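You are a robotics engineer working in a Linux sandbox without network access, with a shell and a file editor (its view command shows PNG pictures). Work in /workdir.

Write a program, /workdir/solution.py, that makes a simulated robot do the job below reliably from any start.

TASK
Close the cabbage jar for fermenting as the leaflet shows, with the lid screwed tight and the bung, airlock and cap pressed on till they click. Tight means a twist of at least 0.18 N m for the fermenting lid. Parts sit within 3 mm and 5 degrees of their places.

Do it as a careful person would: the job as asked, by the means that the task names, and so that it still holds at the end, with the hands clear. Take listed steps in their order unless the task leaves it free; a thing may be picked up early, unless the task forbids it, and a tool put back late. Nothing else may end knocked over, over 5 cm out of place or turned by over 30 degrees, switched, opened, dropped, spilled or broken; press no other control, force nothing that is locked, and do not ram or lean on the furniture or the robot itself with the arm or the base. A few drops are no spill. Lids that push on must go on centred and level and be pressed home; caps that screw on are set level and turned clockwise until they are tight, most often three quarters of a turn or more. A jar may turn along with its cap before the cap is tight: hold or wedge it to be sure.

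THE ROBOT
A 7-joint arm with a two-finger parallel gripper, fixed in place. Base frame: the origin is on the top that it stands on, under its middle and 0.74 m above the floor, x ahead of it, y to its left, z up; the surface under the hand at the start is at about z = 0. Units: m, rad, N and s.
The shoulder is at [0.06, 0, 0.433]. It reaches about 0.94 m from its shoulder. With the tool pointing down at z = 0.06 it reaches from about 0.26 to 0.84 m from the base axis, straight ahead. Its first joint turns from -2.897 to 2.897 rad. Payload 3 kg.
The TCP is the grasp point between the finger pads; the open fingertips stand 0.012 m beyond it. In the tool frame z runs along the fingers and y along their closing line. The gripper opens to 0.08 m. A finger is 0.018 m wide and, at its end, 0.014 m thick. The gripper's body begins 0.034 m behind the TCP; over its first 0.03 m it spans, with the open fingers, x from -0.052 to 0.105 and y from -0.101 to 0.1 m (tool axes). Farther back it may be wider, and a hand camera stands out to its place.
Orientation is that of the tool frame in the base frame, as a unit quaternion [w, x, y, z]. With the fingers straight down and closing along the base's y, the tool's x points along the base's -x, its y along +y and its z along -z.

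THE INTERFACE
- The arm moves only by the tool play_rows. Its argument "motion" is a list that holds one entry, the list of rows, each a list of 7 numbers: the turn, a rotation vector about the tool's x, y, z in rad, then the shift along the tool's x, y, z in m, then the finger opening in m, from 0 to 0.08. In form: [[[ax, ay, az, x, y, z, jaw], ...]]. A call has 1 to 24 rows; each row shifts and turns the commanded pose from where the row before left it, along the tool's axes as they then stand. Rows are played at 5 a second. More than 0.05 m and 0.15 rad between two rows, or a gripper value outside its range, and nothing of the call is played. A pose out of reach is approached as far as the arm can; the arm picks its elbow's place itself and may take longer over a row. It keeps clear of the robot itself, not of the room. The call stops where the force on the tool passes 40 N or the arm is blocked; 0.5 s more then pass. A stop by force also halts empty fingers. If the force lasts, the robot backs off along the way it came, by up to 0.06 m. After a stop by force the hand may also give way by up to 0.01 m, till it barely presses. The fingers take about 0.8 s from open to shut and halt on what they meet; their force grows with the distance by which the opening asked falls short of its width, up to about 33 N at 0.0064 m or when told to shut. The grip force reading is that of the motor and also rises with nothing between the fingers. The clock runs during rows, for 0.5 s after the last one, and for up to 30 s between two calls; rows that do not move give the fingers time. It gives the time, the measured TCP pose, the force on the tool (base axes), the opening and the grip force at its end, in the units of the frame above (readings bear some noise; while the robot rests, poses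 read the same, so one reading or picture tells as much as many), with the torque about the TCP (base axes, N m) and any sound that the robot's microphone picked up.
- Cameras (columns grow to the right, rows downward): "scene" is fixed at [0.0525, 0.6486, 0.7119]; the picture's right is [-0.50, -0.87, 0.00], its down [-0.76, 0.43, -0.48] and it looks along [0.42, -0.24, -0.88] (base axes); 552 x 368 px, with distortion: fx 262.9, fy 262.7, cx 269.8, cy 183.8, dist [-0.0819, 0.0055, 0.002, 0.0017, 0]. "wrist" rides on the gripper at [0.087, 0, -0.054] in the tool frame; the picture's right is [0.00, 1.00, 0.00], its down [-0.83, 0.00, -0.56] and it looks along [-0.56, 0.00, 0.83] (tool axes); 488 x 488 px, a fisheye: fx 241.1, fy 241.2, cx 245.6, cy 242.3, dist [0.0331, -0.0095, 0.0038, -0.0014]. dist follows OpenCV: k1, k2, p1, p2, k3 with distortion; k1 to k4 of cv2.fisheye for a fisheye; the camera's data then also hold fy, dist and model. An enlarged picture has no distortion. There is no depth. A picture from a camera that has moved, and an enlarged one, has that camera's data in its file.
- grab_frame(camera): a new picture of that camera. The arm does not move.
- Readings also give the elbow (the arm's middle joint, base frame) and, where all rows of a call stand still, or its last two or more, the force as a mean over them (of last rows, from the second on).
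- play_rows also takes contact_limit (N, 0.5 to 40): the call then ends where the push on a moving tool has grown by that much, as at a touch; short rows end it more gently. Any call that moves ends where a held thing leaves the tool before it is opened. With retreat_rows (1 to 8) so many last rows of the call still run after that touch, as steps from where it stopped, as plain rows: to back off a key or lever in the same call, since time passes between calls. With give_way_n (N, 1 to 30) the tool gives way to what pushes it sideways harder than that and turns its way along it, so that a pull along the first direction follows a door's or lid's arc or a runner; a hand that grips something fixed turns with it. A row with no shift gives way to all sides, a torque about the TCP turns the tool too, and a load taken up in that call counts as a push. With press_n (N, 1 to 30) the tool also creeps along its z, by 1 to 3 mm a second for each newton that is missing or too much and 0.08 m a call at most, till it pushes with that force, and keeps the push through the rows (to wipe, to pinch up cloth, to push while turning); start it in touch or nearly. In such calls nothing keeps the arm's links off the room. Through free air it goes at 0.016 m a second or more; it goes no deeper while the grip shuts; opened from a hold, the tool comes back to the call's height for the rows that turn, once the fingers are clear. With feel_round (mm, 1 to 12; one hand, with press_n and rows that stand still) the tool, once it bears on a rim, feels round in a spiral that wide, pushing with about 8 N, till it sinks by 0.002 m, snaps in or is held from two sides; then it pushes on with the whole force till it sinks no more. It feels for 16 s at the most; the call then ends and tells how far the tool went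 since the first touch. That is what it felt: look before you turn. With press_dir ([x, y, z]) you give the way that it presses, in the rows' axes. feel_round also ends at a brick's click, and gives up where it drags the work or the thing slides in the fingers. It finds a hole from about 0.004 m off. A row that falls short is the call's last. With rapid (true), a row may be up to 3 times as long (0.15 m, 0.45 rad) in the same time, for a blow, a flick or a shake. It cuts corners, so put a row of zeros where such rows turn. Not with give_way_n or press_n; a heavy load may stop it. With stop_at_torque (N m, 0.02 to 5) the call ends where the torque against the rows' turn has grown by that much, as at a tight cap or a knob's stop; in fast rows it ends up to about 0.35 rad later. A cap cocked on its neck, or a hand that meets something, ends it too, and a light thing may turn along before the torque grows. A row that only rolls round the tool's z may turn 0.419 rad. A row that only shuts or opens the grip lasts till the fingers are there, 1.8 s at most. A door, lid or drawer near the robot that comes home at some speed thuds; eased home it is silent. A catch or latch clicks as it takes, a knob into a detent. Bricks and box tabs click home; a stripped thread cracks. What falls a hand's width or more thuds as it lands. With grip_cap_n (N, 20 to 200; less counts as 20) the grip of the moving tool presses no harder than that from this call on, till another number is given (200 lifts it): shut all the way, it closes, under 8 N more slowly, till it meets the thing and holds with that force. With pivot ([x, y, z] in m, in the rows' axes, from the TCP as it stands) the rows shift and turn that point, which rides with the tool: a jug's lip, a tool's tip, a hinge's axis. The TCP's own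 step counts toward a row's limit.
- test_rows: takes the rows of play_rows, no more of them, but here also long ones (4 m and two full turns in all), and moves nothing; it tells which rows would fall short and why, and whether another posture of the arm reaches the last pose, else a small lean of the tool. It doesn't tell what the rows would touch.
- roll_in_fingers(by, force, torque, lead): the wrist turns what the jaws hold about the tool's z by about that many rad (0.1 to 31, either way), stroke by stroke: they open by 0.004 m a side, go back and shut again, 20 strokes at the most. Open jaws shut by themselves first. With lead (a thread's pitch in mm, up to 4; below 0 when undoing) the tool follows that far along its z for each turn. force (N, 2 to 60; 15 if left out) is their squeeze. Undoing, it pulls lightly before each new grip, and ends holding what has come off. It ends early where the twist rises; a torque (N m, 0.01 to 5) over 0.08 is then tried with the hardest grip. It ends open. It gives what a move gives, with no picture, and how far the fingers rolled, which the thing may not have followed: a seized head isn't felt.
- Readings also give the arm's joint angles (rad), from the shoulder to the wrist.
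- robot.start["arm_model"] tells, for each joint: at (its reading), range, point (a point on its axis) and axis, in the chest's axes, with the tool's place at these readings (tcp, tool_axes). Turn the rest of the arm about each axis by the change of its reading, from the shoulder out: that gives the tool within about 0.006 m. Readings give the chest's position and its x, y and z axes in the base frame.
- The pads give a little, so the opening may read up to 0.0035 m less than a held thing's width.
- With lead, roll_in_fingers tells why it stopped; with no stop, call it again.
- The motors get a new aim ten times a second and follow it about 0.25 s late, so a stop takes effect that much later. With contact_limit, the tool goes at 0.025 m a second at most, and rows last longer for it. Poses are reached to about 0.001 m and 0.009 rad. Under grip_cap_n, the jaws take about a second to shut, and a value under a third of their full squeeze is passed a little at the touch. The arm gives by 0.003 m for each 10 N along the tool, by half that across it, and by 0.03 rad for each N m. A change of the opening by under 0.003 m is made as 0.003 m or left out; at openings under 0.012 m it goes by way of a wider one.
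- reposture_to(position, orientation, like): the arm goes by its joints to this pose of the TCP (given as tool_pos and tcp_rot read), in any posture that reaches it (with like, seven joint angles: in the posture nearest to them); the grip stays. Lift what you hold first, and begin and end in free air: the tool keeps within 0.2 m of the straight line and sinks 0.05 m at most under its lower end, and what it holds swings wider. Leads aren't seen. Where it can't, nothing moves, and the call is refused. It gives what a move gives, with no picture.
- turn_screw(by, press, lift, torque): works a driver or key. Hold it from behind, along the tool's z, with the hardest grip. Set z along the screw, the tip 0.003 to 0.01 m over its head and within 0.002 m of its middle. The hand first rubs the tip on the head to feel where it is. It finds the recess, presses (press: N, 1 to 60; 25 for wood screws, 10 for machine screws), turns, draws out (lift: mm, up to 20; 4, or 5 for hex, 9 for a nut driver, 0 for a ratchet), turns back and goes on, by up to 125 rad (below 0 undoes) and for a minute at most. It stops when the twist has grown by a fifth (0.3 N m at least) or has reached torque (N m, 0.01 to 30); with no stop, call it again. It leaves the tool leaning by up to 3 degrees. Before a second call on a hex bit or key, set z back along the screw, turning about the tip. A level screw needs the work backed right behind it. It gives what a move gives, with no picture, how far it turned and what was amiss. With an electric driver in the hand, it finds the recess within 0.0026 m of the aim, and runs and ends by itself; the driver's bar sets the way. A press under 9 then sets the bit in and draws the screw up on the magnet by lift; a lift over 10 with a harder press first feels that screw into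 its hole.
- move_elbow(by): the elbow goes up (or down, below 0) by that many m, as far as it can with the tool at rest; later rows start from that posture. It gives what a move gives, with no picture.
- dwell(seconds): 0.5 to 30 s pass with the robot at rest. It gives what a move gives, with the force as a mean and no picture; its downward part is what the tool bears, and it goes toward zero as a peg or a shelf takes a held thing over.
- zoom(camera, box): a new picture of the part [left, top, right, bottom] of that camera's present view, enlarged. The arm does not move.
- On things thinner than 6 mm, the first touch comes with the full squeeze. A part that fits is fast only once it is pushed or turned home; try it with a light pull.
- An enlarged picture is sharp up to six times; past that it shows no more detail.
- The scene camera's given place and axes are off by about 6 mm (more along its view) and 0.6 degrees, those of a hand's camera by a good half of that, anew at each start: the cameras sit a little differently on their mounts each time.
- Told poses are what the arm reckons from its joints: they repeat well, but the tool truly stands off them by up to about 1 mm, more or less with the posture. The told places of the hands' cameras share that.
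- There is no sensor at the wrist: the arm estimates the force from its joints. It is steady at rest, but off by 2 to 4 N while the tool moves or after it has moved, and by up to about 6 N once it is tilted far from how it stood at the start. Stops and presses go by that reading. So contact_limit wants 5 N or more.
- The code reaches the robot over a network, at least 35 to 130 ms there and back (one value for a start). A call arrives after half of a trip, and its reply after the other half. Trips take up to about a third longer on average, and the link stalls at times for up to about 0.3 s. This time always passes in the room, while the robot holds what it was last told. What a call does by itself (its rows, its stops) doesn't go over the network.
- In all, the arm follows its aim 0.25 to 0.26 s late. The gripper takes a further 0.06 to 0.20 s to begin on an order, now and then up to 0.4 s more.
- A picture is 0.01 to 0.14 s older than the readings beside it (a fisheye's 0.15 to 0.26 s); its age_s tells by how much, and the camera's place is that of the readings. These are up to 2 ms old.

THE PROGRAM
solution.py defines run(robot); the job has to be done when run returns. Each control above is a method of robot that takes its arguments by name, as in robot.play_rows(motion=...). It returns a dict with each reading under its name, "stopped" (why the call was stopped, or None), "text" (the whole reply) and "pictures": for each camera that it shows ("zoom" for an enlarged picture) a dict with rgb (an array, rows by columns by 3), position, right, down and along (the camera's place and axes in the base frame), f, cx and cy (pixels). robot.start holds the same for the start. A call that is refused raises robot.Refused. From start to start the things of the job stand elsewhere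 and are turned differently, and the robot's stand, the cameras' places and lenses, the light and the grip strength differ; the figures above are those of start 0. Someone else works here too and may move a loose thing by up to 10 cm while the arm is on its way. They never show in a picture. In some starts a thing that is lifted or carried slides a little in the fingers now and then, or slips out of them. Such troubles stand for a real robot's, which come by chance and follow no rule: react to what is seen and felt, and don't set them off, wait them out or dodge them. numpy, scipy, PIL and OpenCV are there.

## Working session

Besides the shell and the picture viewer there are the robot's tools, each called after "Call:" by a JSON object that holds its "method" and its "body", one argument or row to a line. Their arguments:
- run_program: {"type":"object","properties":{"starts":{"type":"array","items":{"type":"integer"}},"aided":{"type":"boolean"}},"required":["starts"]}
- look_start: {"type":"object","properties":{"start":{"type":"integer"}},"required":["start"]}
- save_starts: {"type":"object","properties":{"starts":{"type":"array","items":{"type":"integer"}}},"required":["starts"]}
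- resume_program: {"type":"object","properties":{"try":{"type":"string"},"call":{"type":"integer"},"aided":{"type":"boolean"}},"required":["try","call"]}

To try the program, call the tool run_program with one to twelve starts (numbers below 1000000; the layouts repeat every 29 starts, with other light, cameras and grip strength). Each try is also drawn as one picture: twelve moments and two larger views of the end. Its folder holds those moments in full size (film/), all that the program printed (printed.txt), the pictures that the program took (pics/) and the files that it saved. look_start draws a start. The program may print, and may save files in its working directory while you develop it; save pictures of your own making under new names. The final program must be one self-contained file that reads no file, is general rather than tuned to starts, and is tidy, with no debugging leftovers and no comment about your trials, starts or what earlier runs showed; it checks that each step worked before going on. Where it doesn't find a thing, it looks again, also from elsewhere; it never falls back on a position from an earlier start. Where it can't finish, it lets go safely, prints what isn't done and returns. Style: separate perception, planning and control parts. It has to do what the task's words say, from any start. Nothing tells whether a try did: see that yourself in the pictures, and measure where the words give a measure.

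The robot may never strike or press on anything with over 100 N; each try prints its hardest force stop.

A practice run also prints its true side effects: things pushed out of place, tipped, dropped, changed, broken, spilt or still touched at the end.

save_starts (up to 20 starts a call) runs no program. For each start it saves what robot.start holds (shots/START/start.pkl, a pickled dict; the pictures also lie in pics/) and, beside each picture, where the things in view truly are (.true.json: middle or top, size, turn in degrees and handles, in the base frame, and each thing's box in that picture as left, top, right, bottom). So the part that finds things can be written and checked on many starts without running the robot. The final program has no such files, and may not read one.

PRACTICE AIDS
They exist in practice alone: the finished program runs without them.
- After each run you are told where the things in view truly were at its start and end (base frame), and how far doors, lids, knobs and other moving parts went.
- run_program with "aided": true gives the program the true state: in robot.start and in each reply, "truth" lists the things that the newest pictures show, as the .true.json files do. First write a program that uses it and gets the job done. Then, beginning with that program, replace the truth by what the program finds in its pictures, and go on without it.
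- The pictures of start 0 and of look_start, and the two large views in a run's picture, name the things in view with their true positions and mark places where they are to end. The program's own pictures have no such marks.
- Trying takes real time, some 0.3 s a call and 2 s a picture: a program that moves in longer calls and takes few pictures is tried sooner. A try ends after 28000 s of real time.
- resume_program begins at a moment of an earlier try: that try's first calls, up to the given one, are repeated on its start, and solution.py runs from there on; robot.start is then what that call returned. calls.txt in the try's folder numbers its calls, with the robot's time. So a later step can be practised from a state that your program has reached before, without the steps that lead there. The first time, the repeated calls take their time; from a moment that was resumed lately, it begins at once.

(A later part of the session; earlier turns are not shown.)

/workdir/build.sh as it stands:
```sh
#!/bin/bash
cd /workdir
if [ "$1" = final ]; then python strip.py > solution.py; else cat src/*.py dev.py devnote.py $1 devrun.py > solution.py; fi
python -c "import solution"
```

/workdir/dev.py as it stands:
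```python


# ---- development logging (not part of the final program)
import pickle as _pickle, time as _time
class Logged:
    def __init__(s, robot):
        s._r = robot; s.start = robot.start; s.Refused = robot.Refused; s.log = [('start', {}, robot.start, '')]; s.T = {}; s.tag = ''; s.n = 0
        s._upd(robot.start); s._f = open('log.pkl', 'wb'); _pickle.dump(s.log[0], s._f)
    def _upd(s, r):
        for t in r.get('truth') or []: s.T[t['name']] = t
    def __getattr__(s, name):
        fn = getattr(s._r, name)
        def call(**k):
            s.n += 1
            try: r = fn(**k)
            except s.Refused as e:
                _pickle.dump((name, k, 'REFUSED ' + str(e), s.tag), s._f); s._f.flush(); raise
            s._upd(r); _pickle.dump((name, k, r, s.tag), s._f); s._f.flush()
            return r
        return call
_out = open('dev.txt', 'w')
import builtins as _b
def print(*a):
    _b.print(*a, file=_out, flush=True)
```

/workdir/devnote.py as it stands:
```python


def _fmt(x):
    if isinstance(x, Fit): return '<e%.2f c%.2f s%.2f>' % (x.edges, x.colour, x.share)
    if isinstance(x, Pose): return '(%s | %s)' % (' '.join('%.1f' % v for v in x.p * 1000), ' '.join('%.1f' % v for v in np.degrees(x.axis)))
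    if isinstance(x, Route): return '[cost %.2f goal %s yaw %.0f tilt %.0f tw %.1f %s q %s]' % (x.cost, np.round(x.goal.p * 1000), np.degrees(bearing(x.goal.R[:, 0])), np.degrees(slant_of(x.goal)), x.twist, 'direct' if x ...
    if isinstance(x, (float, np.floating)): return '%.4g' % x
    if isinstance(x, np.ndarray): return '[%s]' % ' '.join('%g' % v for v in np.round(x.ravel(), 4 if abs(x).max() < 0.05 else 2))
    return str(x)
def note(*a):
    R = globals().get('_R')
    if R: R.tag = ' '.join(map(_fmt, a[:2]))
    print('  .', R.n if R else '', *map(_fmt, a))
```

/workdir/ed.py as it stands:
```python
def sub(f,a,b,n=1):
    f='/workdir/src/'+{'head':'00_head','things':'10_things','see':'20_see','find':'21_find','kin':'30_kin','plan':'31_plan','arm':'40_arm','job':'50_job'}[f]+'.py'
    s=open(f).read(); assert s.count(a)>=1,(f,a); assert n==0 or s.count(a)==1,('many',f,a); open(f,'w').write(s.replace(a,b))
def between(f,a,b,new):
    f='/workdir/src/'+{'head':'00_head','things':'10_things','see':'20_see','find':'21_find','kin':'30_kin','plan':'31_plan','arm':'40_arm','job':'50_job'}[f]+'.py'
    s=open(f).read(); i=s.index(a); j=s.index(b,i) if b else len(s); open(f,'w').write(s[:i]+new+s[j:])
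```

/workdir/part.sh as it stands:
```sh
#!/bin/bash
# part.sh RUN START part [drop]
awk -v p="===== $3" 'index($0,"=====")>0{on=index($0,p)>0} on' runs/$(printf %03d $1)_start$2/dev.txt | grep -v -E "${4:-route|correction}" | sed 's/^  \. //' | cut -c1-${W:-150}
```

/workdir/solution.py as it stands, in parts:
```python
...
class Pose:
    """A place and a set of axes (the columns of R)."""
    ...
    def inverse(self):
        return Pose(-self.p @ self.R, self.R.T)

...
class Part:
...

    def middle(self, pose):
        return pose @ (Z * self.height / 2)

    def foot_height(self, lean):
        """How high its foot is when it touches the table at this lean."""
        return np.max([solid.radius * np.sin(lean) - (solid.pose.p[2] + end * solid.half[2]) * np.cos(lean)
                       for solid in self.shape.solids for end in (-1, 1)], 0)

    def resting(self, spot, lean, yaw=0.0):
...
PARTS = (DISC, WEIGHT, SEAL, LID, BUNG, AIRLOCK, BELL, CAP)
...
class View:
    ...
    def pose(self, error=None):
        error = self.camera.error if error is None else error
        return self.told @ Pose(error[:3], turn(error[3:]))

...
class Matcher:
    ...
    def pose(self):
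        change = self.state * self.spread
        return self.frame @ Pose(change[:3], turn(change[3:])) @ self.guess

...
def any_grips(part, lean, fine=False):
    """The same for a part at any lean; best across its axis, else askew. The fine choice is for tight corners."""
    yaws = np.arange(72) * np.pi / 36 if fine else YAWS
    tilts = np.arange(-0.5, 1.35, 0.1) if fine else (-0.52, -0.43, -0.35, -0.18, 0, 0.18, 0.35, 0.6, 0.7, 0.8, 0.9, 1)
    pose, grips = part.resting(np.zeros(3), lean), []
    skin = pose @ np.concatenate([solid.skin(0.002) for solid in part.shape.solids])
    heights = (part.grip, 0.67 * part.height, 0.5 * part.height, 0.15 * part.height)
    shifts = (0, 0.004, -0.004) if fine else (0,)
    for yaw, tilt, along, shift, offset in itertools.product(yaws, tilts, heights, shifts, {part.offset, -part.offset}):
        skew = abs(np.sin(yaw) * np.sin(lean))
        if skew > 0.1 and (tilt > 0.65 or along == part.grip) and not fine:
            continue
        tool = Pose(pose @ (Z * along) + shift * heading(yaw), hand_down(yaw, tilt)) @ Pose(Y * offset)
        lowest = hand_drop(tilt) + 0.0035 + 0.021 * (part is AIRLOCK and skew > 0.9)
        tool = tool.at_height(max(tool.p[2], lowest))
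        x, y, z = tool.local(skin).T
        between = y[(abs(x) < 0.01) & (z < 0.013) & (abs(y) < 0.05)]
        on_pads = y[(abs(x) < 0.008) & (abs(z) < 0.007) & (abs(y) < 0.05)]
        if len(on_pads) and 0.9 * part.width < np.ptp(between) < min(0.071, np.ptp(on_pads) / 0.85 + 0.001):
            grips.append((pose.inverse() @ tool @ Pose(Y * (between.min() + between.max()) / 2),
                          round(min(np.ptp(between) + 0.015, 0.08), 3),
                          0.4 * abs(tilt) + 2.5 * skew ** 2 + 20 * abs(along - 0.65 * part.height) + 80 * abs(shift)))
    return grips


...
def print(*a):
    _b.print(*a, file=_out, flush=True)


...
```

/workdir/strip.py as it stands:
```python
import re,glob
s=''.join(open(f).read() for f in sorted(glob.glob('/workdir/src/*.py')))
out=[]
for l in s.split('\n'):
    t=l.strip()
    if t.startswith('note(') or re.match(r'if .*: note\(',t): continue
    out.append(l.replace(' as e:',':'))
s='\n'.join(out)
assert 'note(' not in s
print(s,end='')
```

Call:
{"method": "run_program", "body": {
  "starts": [57,74,78]
}}

```text
start 57: the program ran to its end; ended at 697 s after 415 calls; force stops 0; side effects: none; picture: runs/087_start57/film.png
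truly, at the start (base frame, m): follower disc middle [0.551, 0.328, 0.025], turned -135.0 degrees; stoneware weight middle [0.439, 0.488, 0.02], turned -62.0 degrees; rim seal middle [0.589, 0.581, 0.006], turned 124.0 degrees; airlock bell middle [0.32, 0.083, 0.016], turned -43.0 degrees; fermenting lid middle [0.303, 0.342, 0.021], turned 14.0 degrees; rubber bung middle [0.361, 0.111, 0.011], turned -136.0 degrees; airlock middle [0.338, 0.18, 0.017], turned 120.0 degrees; airlock cap middle [0.325, -0.096, 0.008], turned -85.0 degrees; cabbage jar middle [0.435, 0.216, 0.079], turned -135.0 degrees
truly, at the end (base frame, m): follower disc middle [0.435, 0.215, 0.119], turned -20.0 degrees; stoneware weight middle [0.435, 0.215, 0.119], turned 16.0 degrees; airlock bell middle [0.435, 0.215, 0.217], turned 48.0 degrees; fermenting lid middle [0.435, 0.216, 0.151], turned 62.0 degrees; rubber bung middle [0.435, 0.216, 0.173], turned -125.0 degrees; airlock middle [0.435, 0.216, 0.206], turned -164.0 degrees; airlock cap middle [0.435, 0.216, 0.242], turned -159.0 degrees; cabbage jar middle [0.435, 0.216, 0.079], turned -140.0 degrees; leaflet middle [0.667, 0.167, 0.133], turned -132.0 degrees
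airlock: it slipped out of the fingers
The jar is closed.

start 74: the program ran to its end; ended at 833 s after 477 calls; force stops 0; side effects: none; picture: runs/087_start74/film.png
truly, at the start (base frame, m): follower disc middle [0.751, 0.318, 0.025], turned -101.0 degrees; stoneware weight middle [0.562, 0.486, 0.02], turned 70.0 degrees; rim seal middle [0.709, 0.457, 0.006], turned 42.0 degrees; airlock bell middle [0.408, 0.003, 0.016], turned -131.0 degrees; fermenting lid middle [0.396, 0.295, 0.021], turned -140.0 degrees; rubber bung middle [0.459, 0.074, 0.011], turned 171.0 degrees; airlock middle [0.313, -0.167, 0.017], turned 63.0 degrees; airlock cap middle [0.225, 0.034, 0.008], turned -141.0 degrees
truly, at the end (base frame, m): follower disc middle [0.505, 0.144, 0.119], turned -75.0 degrees; stoneware weight middle [0.505, 0.144, 0.119], turned -161.0 degrees; airlock bell middle [0.505, 0.146, 0.218], turned 51.0 degrees; fermenting lid middle [0.506, 0.145, 0.151], turned -83.0 degrees; rubber bung middle [0.506, 0.145, 0.173], turned -89.0 degrees; airlock middle [0.506, 0.145, 0.207], turned 31.0 degrees; airlock cap middle [0.506, 0.146, 0.243], turned -125.0 degrees; cabbage jar middle [0.506, 0.145, 0.079], turned -138.0 degrees; leaflet middle [0.712, 0.022, 0.133], turned -132.0 degrees
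lid: it slipped out of the fingers
airlock: it slipped out of the fingers
The jar is closed.

start 78: the program ran to its end; ended at 939 s after 560 calls; force stops 0; side effects: none; picture: runs/087_start78/film.png
truly, at the start (base frame, m): follower disc middle [0.654, 0.151, 0.025], turned -137.0 degrees; stoneware weight middle [0.221, 0.058, 0.02], turned 19.0 degrees; rim seal middle [0.433, -0.024, 0.006], turned -118.0 degrees; airlock bell middle [0.216, -0.186, 0.016], turned -117.0 degrees; fermenting lid middle [0.415, 0.154, 0.021], turned 142.0 degrees; rubber bung middle [0.194, -0.132, 0.011], turned -143.0 degrees; airlock middle [0.254, -0.223, 0.017], turned -131.0 degrees; airlock cap middle [-0.055, -0.216, 0.008], turned -129.0 degrees; leaflet middle [0.556, -0.196, 0.133], turned -146.0 degrees; cabbage jar middle [0.293, -0.067, 0.079], turned -135.0 degrees
truly, at the end (base frame, m): follower disc middle [0.293, -0.066, 0.119], turned 9.0 degrees; stoneware weight middle [0.292, -0.067, 0.119], turned -88.0 degrees; airlock bell middle [0.296, -0.067, 0.218], turned -39.0 degrees; fermenting lid middle [0.293, -0.067, 0.151], turned -65.0 degrees; rubber bung middle [0.294, -0.067, 0.174], turned 19.0 degrees; airlock middle [0.295, -0.068, 0.207], turned -45.0 degrees; airlock cap middle [0.295, -0.068, 0.243], turned -10.0 degrees; cabbage jar middle [0.293, -0.067, 0.079], turned -139.0 degrees; leaflet middle [0.556, -0.196, 0.133], turned -146.0 degrees
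airlock: the fingers shut to 28 mm, which is not the airlock
airlock: the fingers shut to 28 mm, which is not the airlock
The jar is closed.
```

```bash
cd /workdir; W=210 ./part.sh 87 57 airlock xxxx | head -50; echo; W=210 ./part.sh 87 78 airlock xxxx | head -60
```

```text
231 ===== airlock
231 route [cost 8.40 goal [323. 183.  17.] yaw 179 tilt -0 tw 0.0 REGRIP q [ 0.6 -0.5 -0.   2.8 -0.   0.8  0.6]] (-1, -1)
239 close look airlock <e0.88 c0.59 s1.00> 1.6<e0.88 c0.59 s1.00> 1.6<e0.88 c0.59 s1.00>
239 correction 0.00233 0.02305 0.002381
239 route [cost 7.97 goal [321. 193.  17.] yaw 165 tilt -0 tw 0.0 REGRIP q [ 0.6 -0.5 -0.   2.8 -0.   0.8  0.9]] (-1, -1)
248 close look airlock <e0.89 c0.53 s0.97> 1.6<e0.89 c0.53 s0.97> 1.6<e0.89 c0.53 s0.97>
248 correction 1.918e-05 0.0007825 0.002038
252 gripped airlock 0.03 16.9 [-0.0015 -0.0003 -0.0008]
airlock: it slipped out of the fingers
255 route [cost 0.42 goal [398. 249. 400.] yaw -144 tilt 13 tw 0.0 direct q [ 0.6 -0.2  0.   2.4  0.   1.2  0. ]] (-1, -1)
258 located airlock <e0.66 c0.49 s1.00> (276.2 162.0 17.0 | 45.8 -34.4 0.0) 1
258 route [cost 4.59 goal [308. 138.  17.] yaw -22 tilt 10 tw 0.0 REGRIP q [ 0.5 -0.2  0.1  2.6 -0.2  0.7 -2. ]] (-1, -1)
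266 close look airlock <e0.83 c0.29 s1.00> 1.6<e0.84 c0.29 s1.00> 1.6<e0.83 c0.28 s1.00> 1.6<e0.83 c0.29 s1.00>
266 correction 0.001178 0.04307 0.01066
270 gripped airlock 0.0334 27.1 [0.0004 -0.0002 -0]
271 route [cost 0.45 goal [300. 448.  17.] yaw 60 tilt 10 tw 0.0 direct q [ 1.1 -0.1 -0.   2.5 -0.   0.6 -3.1]] (-2, -3)
281 route [cost 1.28 goal [314. 462.  18.] yaw -135 tilt 46 tw 0.0 direct q [0.9 0.7 0.1 1.3 0.1 1.9 0.2]] (-1, -1)
290 close look airlock <e0.96 c0.36 s1.00> 1.6<e0.95 c0.36 s1.00> 1.6<e0.96 c0.36 s1.00>
290 correction 0.004381 0.2421 0.05
290 route [cost 1.42 goal [314. 467.  18.] yaw -121 tilt 46 tw 0.0 direct q [1.1 0.7 0.  1.2 0.  2.  0. ]] (-1, -1)
299 close look airlock <e0.96 c0.47 s1.00> 1.6<e0.95 c0.47 s1.00> 1.6<e0.96 c0.47 s1.00>
299 correction 0.0002531 0.0009999 0.05
303 gripped airlock 0.0329 26.4 [-0.0003 0.0003 -0.0002]
304 route [cost 0.42 goal [435. 215. 226.] yaw 30 tilt -44 tw 0.0 direct q [ 0.5  0.2 -0.   1.9 -0.   1.8 -3.1]] (-2, -4)
311 in hand airlock <e0.84 c0.56 s0.69> shift [0.89 0.38 -0.73] turn [-0.12 0.67 0.11]
315 at mouth [0.07 -0.04 19.58] 0.004458
316 lowered [0.57 0.26 1.78] [1.9, 2.0, 2.1] False
317 route [cost 0.42 goal [434. 215. 226.] yaw -75 tilt 0 tw 0.0 direct q [ 0.5 -0.2 -0.   2.6 -0.   0.8 -1.3]] (-1, -1)
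327 gripped airlock 0.0341 31.8 [0.0003 -0 0.0003]
328 pressed 10 [1.03 -0.01 0.06] [-0.7, -0.5, 10.1] False
329 pressed 15 [1.13 -0.01 -0.24] [-2.0, -1.2, 14.9] False
330 pressed 20 [0.92 -0.11 -1.24] [-3.9, -2.1, 21.0] True
332 eased [0.72 -0.11 -1.24] [0.2, 0.0, 1.5]
333 route [cost 0.42 goal [435. 215. 343.] yaw -90 tilt 0 tw 0.0 direct q [ 0.5 -0.2  0.   2.6  0.   0.8 -1.1]] (-1, -1)
338 route [cost 0.91 goal [435. 215. 343.] yaw 90 tilt 0 tw 0.0 direct q [-0.2 -0.3  0.8  2.6  0.3  0.8  1.9]] (-1, -1)
341 on jar airlock <e0.88 c0.55 s1.00> (0.4 -0.1 0.1 | -0.2 0.1 57.3)

345 ===== airlock
345 route [cost 4.65 goal [ 240. -247.   18.] yaw 63 tilt 34 tw 0.0 REGRIP q [-1.4 -0.3  0.1  2.6  0.5  1.3  0.5]] (-1, -1)
354 close look airlock <e0.93 c0.51 s1.00> 1.6<e0.93 c0.51 s1.00> 1.6<e0.93 c0.51 s1.00> 1.6<e0.92 c0.51 s1.00>
354 correction 0.001496 0.01524 0.01899
359 gripped airlock 0.0277 0.1 [0.0003 0.0001 -0.0005]
airlock: the fingers shut to 28 mm, which is not the airlock
362 route [cost 4.66 goal [ 264. -214.   17.] yaw -161 tilt -0 tw 0.0 REGRIP q [-1.3 -0.6  0.5  2.8  0.3  0.9 -1.4]] (-1, -1)
366 gone airlock <e0.30 c0.04 s1.00>
366 located airlock <e0.56 c0.63 s1.00> (239.8 -240.9 17.0 | -2.4 57.2 0.0) 1
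366 route [cost 4.80 goal [ 246. -225.   18.] yaw 122 tilt 20 tw 0.0 REGRIP q [-0.9 -0.4 -0.   2.7  0.   1.2  0.1]] (-1, -1)
374 close look airlock <e0.92 c0.42 s1.00> 1.6<e0.92 c0.42 s1.00> 1.6<e0.92 c0.42 s1.00> 1.6<e0.92 c0.42 s1.00>
374 correction 0.001851 0.004441 0.02458
378 gripped airlock 0.0277 0.1 [-0.0004 -0.0005 0.0003]
airlock: the fingers shut to 28 mm, which is not the airlock
381 route [cost 4.81 goal [ 248. -224.   18.] yaw -58 tilt -20 tw 0.0 REGRIP q [-0.9 -0.4 -0.   2.7  0.   1.2 -3.1]] (-1, -1)
389 close look airlock <e0.89 c0.56 s1.00> 1.6<e0.89 c0.56 s1.00> 1.6<e0.72 c0.38 s1.00> 1.6<e0.89 c0.56 s1.00>
389 correction 0.004491 0.2236 0.02443
389 route [cost 5.05 goal [ 235. -198.   26.] yaw -60 tilt -30 tw 0.0 REGRIP q [-0.9 -0.4 -0.   2.6  0.1  1.4 -3. ]] (-1, -1)
398 close look airlock <e0.90 c0.60 s1.00> 1.6<e0.90 c0.60 s1.00> 1.6<e0.78 c0.38 s1.00> 1.6<e0.90 c0.60 s1.00>
398 correction 0.0001303 8.168e-05 0.005964
402 gripped airlock 0.0323 23.2 [-0 0.0007 0.0002]
403 route [cost 0.45 goal [520. 160.  26.] yaw 0 tilt -30 tw 0.0 direct q [ 0.2  0.3  0.1  1.9  0.1  1.5 -2.9]] (-1, -2)
413 route [cost 1.27 goal [501. 164.  18.] yaw -15 tilt 46 tw 0.0 direct q [ 0.5 -0.3 -0.1  2.7 -1.5  0.5 -1.1]] (-1, -1)
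422 close look airlock <e0.94 c0.54 s1.00> 1.6<e0.94 c0.54 s1.00> 1.6<e0.94 c0.54 s1.00> 1.6<e0.94 c0.54 s1.00>
422 correction 0.001024 0.2649 0.05
422 route [cost 2.07 goal [500. 163.  18.] yaw 0 tilt 52 tw 0.0 direct q [ 0.1 -0.1  0.3  2.6 -2.   0.3 -0.8]] (-1, -1)
431 close look airlock <e0.94 c0.52 s1.00> 1.6<e0.94 c0.52 s1.00> 1.6<e0.94 c0.52 s1.00> 1.6<e0.94 c0.52 s1.00>
431 correction 0.0003549 0.0002758 0.05
435 gripped airlock 0.0338 32.3 [0.0001 0.001 0.0005]
436 route [cost 0.45 goal [295. -68. 226.] yaw -15 tilt -38 tw 0.0 direct q [-0.3 -0.4 -0.   2.6 -0.   1.6 -3.2]] (-2, -4)
445 in hand airlock <e0.89 c0.46 s0.78> shift [0 0.81 0.4] turn [-0.5 -0.78 0.39]
449 at mouth [0.23 0.37 19.3] 0.00423
450 lowered [0.53 -0.23 1.7] [0.6, -0.2, 0.4] False
451 route [cost 2.13 goal [294. -68. 226.] yaw -180 tilt 17 tw 0.0 direct q [ 0.3 -0.6 -0.6  2.8 -0.4  1.2  0.1]] (-1, -1)
461 gripped airlock 0.0331 23.9 [-0.0007 -0.0001 0.0004]
462 pressed 10 [0.33 0.2 -0.09] [-3.1, 1.2, 12.0] False
463 pressed 15 [0.23 0.1 -0.09] [-2.3, 2.4, 14.8] False
464 pressed 20 [-0.07 0.1 -1.09] [-4.0, 3.9, 19.9] True
466 eased [-0.17 0.2 -0.99] [0.0, 1.4, 1.3]
467 route [cost 1.29 goal [332. -79. 343.] yaw -90 tilt 0 tw 0.0 direct q [ 0.2 -0.8 -0.5  3.  -0.4  1.  -1.5]] (-1, -1)
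472 route [cost 1.29 goal [332. -79. 343.] yaw 90 tilt 0 tw 0.0 direct q [ 0.2 -0.8 -0.5  3.  -0.4  1.   1.6]] (-1, -1)
475 on jar airlock <e0.93 c0.60 s1.00> (-0.2 -0.2 1.0 | 1.2 -0.4 57.3)
```

```bash
cd /workdir && python - <<'E'
from ed import *
sub('things','''    def middle(self, pose):
        return pose @ (Z * self.height / 2)
''','''    def middle(self, pose):
        return pose @ (Z * self.height / 2)

    def thinness(self, z):
        """By what share it is thinner at this height than what the fingers should close on."""
        radius = max(solid.radius for solid in self.shape.solids if abs(z - solid.pose.p[2]) < solid.half[2] + 0.003)
        return max(0.0, 1 - 2 * radius / self.width)
''')
sub('plan','''            grips.append((pose.inverse() @ tool @ Pose(Y * (between.min() + between.max()) / 2),
                          round(min(np.ptp(between) + 0.015, 0.08), 3),
                          0.4 * abs(tilt) + 2.5 * skew ** 2 + 20 * abs(along - 0.65 * part.height) + 80 * abs(shift)))
''','''            cost = 0.4 * abs(tilt) + 2.5 * skew ** 2 + 20 * abs(along - 0.65 * part.height) + 80 * abs(shift)
            grips.append((pose.inverse() @ tool @ Pose(Y * (between.min() + between.max()) / 2),
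                          round(min(np.ptp(between) + 0.015, 0.08), 3), cost + 4 * part.thinness(along)))
''')
E
./build.sh && python - <<'E'
from solution import *
for p in PARTS:
    try: print(p.name,[round(p.thinness(a),2) for a in (p.grip,0.67*p.height,0.5*p.height,0.15*p.height)])
    except Exception as e: print(p.name,'ERR',e, p.grip,p.height)
E
```

```text
(no output)
```

```bash
cd /workdir && ./build.sh; echo rc $?; python -c "
import solution as s
for p in s.PARTS:
    try: print(p.name,[round(p.thinness(a),2) for a in (p.grip,0.67*p.height,0.5*p.height,0.15*p.height)])
    except Exception as e: print(p.name,'ERR',e, p.grip,p.height)
" ; cat dev.txt | tail -9; cat devnote.py | head -30
```

```text
rc 0
follower disc [0.0, 0.0, 0.0, 0.0]
weight [0.0, 0.0, 0.0, 0.0]
rim seal ERR max() iterable argument is empty 0.016 0.011
lid [np.float64(0.01), np.float64(0.01), 0.0, 0.0]
bung ERR max() iterable argument is empty 0.025 0.0212
airlock [0.0, 0.0, 0.0, np.float64(0.75)]
bell ERR max() iterable argument is empty 0.034 0.030699999999999998
cap [0.0, 0.0, 0.0, 0.0]


def _fmt(x):
    if isinstance(x, Fit): return '<e%.2f c%.2f s%.2f>' % (x.edges, x.colour, x.share)
    if isinstance(x, Pose): return '(%s | %s)' % (' '.join('%.1f' % v for v in x.p * 1000), ' '.join('%.1f' % v for v in np.degrees(x.axis)))
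    if isinstance(x, Route): return '[cost %.2f goal %s yaw %.0f tilt %.0f tw %.1f %s q %s]' % (x.cost, np.round(x.goal.p * 1000), np.degrees(bearing(x.goal.R[:, 0])), np.degrees(slant_of(x.goal)), x.twist, 'direct' if x.direct else 'REGRIP', np.round(x.path[-1], 1))
    if isinstance(x, (float, np.floating)): return '%.4g' % x
    if isinstance(x, np.ndarray): return '[%s]' % ' '.join('%g' % v for v in np.round(x.ravel(), 4 if abs(x).max() < 0.05 else 2))
    return str(x)
def note(*a):
    R = globals().get('_R')
    if R: R.tag = ' '.join(map(_fmt, a[:2]))
    print('  .', R.n if R else '', *map(_fmt, a))
```

```bash
cd /workdir && python - <<'E'
from ed import *
sub('things','''        radius = max(solid.radius for solid in self.shape.solids if abs(z - solid.pose.p[2]) < solid.half[2] + 0.003)
        return max(0.0, 1 - 2 * radius / self.width)
''','''        section = min(self.shape.solids, key=lambda solid: abs(z - solid.pose.p[2]) - solid.half[2])
        return max(0.0, 1 - 2 * section.radius / self.width)
''')
E
./build.sh; python -c "
import solution as s, sys
for p in s.PARTS: sys.stdout.write(str((p.name,[round(float(p.thinness(a)),2) for a in (p.grip,0.67*p.height,0.5*p.height,0.15*p.height)], [len(s.any_grips(p,round(l,3))) for l,_ in p.rests]))+'\n')
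"
```

```text
('follower disc', [0.0, 0.0, 0.0, 0.0], [912, 272])
('weight', [0.0, 0.0, 0.0, 0.0], [1152, 493, 450, 1152])
('rim seal', [0.0, 0.0, 0.0, 0.0], [1856, 42, 1856])
('lid', [0.01, 0.01, 0.0, 0.0], [288])
('bung', [0.0, 0.0, 0.0, 0.41], [1152, 585, 554, 960])
('airlock', [0.0, 0.0, 0.0, 0.75], [528, 864])
('bell', [0.0, 0.0, 0.0, 0.0], [1152, 593, 1152])
('cap', [0.0, 0.0, 0.0, 0.0], [1056, 318, 1056])
```

Call:
{"method": "run_program", "body": {
  "starts": [116,117,118,119,120]
}}

```text
start 116: the program ran to its end; ended at 665 s after 404 calls; force stops 0; side effects: none; picture: runs/088_start116/film.png
truly, at the start (base frame, m): follower disc middle [0.067, 0.604, 0.025], turned 113.0 degrees; stoneware weight middle [0.248, 0.79, 0.02], turned -61.0 degrees; rim seal middle [0.034, 0.787, 0.006], turned 141.0 degrees; airlock bell middle [0.279, 0.345, 0.016], turned 39.0 degrees; fermenting lid middle [0.027, 0.479, 0.021], turned 175.0 degrees; rubber bung middle [0.198, 0.327, 0.011], turned 63.0 degrees; airlock middle [0.394, 0.377, 0.017], turned 112.0 degrees; airlock cap middle [0.408, 0.252, 0.008], turned -145.0 degrees; cabbage jar middle [0.255, 0.46, 0.079], turned -90.0 degrees
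truly, at the end (base frame, m): airlock bell middle [0.256, 0.46, 0.217], turned -170.0 degrees; fermenting lid middle [0.255, 0.46, 0.151], turned 103.0 degrees; rubber bung middle [0.255, 0.46, 0.173], turned 100.0 degrees; airlock middle [0.255, 0.46, 0.206], turned 61.0 degrees; airlock cap middle [0.255, 0.46, 0.243], turned 34.0 degrees; cabbage jar middle [0.255, 0.46, 0.079], turned -95.0 degrees; leaflet middle [0.588, 0.507, 0.133], turned -86.0 degrees
The jar is closed.

start 117: the program ran to its end; ended at 772 s after 451 calls; force stops 0; side effects: none; picture: runs/088_start117/film.png
truly, at the start (base frame, m): follower disc middle [0.574, 0.28, 0.025], turned 26.0 degrees; stoneware weight middle [0.655, 0.339, 0.02], turned -40.0 degrees; rim seal middle [0.563, 0.649, 0.006], turned 128.0 degrees; airlock bell middle [0.184, 0.086, 0.016], turned -177.0 degrees; fermenting lid middle [0.281, 0.399, 0.021], turned -9.0 degrees; rubber bung middle [0.323, 0.112, 0.011], turned -111.0 degrees; airlock middle [0.37, 0.134, 0.017], turned -107.0 degrees; airlock cap middle [0.38, 0.015, 0.008], turned 13.0 degrees; cabbage jar middle [0.435, 0.216, 0.079], turned -135.0 degrees
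truly, at the end (base frame, m): stoneware weight middle [0.436, 0.214, 0.119], turned -67.0 degrees; airlock bell middle [0.437, 0.216, 0.217], turned 124.0 degrees; fermenting lid middle [0.435, 0.216, 0.151], turned 23.0 degrees; rubber bung middle [0.435, 0.216, 0.173], turned -162.0 degrees; airlock middle [0.435, 0.216, 0.206], turned 166.0 degrees; airlock cap middle [0.436, 0.216, 0.243], turned -62.0 degrees; cabbage jar middle [0.435, 0.216, 0.079], turned -140.0 degrees; leaflet middle [0.708, 0.081, 0.133], turned -145.0 degrees
bung: the bung does not show between the fingers
airlock: it slipped out of the fingers
The jar is closed.

start 118: the program ran to its end; ended at 766 s after 452 calls; force stops 0; side effects: none; picture: runs/088_start118/film.png
truly, at the start (base frame, m): follower disc middle [0.267, 0.198, 0.025], turned 116.0 degrees; stoneware weight middle [0.461, 0.13, 0.02], turned 91.0 degrees; rim seal middle [0.508, 0.396, 0.006], turned 141.0 degrees; airlock bell middle [0.236, 0.061, 0.016], turned 141.0 degrees; fermenting lid middle [0.684, 0.139, 0.021], turned 58.0 degrees; rubber bung middle [0.404, -0.094, 0.011], turned -161.0 degrees; airlock middle [0.449, -0.117, 0.017], turned 62.0 degrees; airlock cap middle [0.239, -0.223, 0.008], turned -160.0 degrees; leaflet middle [0.65, -0.168, 0.133], turned -130.0 degrees; cabbage jar middle [0.364, 0.004, 0.079], turned -135.0 degrees
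truly, at the end (base frame, m): follower disc middle [0.364, 0.005, 0.119], turned 67.0 degrees; stoneware weight middle [0.363, 0.003, 0.119], turned 71.0 degrees; airlock bell middle [0.367, 0.003, 0.218], turned 143.0 degrees; fermenting lid middle [0.364, 0.004, 0.151], turned 91.0 degrees; rubber bung middle [0.364, 0.004, 0.173], turned -97.0 degrees; airlock middle [0.365, 0.004, 0.207], turned -8.0 degrees; airlock cap middle [0.366, 0.004, 0.243], turned -99.0 degrees; cabbage jar middle [0.364, 0.004, 0.079], turned -140.0 degrees; leaflet middle [0.65, -0.168, 0.133], turned -130.0 degrees
The jar is closed.

start 119: the program ran to its end; ended at 1330 s after 665 calls; force stops 0; side effects: none; picture: runs/088_start119/film.png
truly, at the start (base frame, m): follower disc middle [0.516, 0.321, 0.025], turned -12.0 degrees; stoneware weight middle [0.636, 0.538, 0.02], turned -75.0 degrees; rim seal middle [0.747, 0.467, 0.006], turned 130.0 degrees; airlock bell middle [0.179, 0.021, 0.016], turned 24.0 degrees; fermenting lid middle [0.68, 0.297, 0.021], turned -121.0 degrees; rubber bung middle [0.423, 0.209, 0.011], turned 56.0 degrees; airlock middle [0.409, -0.021, 0.017], turned -139.0 degrees; airlock cap middle [0.308, -0.189, 0.008], turned -15.0 degrees; cabbage jar middle [0.506, 0.145, 0.079], turned -135.0 degrees; leaflet middle [0.738, -0.029, 0.133], turned -128.0 degrees; drying block middle [0.262, -0.078, 0.011], turned -135.0 degrees
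truly, at the end (base frame, m): follower disc middle [0.507, 0.144, 0.119], turned 15.0 degrees; stoneware weight middle [0.507, 0.144, 0.119], turned 75.0 degrees; rim seal middle [0.506, 0.144, 0.146], turned -58.0 degrees; airlock bell middle [0.179, 0.021, 0.016], turned 24.0 degrees; fermenting lid middle [0.554, 0.245, 0.026], turned 26.0 degrees; rubber bung middle [0.423, 0.209, 0.011], turned 56.0 degrees; airlock middle [0.409, -0.021, 0.017], turned -139.0 degrees; airlock cap middle [0.308, -0.189, 0.008], turned -15.0 degrees
lid: the lid is nowhere to be seen
lid: the lid is nowhere to be seen
lid: the lid is nowhere to be seen
lid: the lid is nowhere to be seen
lid: the lid is nowhere to be seen
Stopped: the lid could not be put on. Not done: lid, bung, airlock, bell, cap.

start 120: the program ran to its end; ended at 676 s after 403 calls; force stops 0; side effects: none; picture: runs/088_start120/film.png
truly, at the start (base frame, m): follower disc middle [0.312, 0.398, 0.025], turned -127.0 degrees; stoneware weight middle [0.206, 0.416, 0.02], turned -167.0 degrees; rim seal middle [0.292, 0.667, 0.006], turned 39.0 degrees; airlock bell middle [0.32, 0.06, 0.016], turned 1.0 degrees; fermenting lid middle [0.33, 0.527, 0.021], turned 24.0 degrees; rubber bung middle [0.103, 0.226, 0.011], turned -61.0 degrees; airlock middle [0.248, 0.08, 0.017], turned -173.0 degrees; airlock cap middle [0.404, -0.148, 0.008], turned -80.0 degrees; cabbage jar middle [0.255, 0.26, 0.079], turned -90.0 degrees; leaflet middle [0.551, 0.347, 0.133], turned -86.0 degrees
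truly, at the end (base frame, m): airlock bell middle [0.256, 0.26, 0.217], turned 2.0 degrees; fermenting lid middle [0.255, 0.26, 0.151], turned 27.0 degrees; rubber bung middle [0.255, 0.26, 0.173], turned -67.0 degrees; airlock middle [0.255, 0.26, 0.206], turned 52.0 degrees; airlock cap middle [0.255, 0.261, 0.243], turned 10.0 degrees; cabbage jar middle [0.255, 0.26, 0.079], turned -95.0 degrees; leaflet middle [0.551, 0.347, 0.133], turned -86.0 degrees
The jar is closed.
```

```bash
cd /workdir; W=200 ./part.sh 88 119 lid xxxx | grep -v "route" | head -70
```

```text
173 ===== lid
181 close look lid <e0.97 c0.62 s1.00> 0.0<e0.97 c0.62 s1.00>
181 correction 0.001979 0 0.05
185 gripped lid 0.0431 44.2 [0.0002 0.0003 0.0001]
lid: it slipped out of the fingers
192 located lid <e0.57 c0.59 s0.68> (562.2 249.5 0.0 | 0.0 0.0 57.3) 1
200 close look lid <e0.15 c0.33 s0.89>
204 located lid <e0.47 c0.69 s0.68> (561.3 248.2 0.0 | 0.0 0.0 57.3) 1
212 close look lid <e0.16 c0.19 s0.90>
216 located lid <e0.23 c0.78 s0.67> (561.3 246.5 0.0 | 0.0 0.0 57.3) 1
224 close look lid <e0.16 c0.18 s0.90>
228 located lid None None 1
231 located lid None None 1
234 located lid None None 1
237 located lid None None 2
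241 located lid None None 1
244 located lid None None 0
247 located lid None None 0
250 located lid None None 0
255 located lid None None 0
258 located lid None None 0
263 clutter True <e0.57 c0.39 s1.00> (337.7 -501.0 68.0 | 6.8 17.5 54.1)
263 located lid None None 0
266 located lid None None 0
269 located lid None None 0
272 located lid None None 0
lid: the lid is nowhere to be seen
277 located lid None None 1
280 located lid None None 1
283 located lid None None 1
286 located lid None None 2
290 located lid None None 1
293 located lid None None 0
296 located lid None None 0
299 located lid None None 0
304 located lid None None 0
307 located lid None None 0
312 located lid None None 0
315 located lid None None 0
318 located lid None None 0
321 located lid None None 0
lid: the lid is nowhere to be seen
326 located lid None None 1
329 located lid None None 1
332 located lid None None 1
335 located lid None None 2
339 located lid None None 2
342 located lid None None 1
345 located lid None None 1
348 located lid None None 0
353 located lid None None 0
356 located lid None None 0
361 located lid None None 0
364 located lid None None 0
367 located lid None None 0
370 located lid None None 0
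lid: the lid is nowhere to be seen
375 located lid None None 1
378 located lid None None 1
381 located lid None None 1
384 located lid None None 2
388 located lid None None 2
391 located lid None None 1
394 located lid None None 1
397 located lid None None 0
402 located lid None None 0
405 located lid None None 0
410 located lid None None 0
413 located lid None None 0
416 located lid None None 0
```

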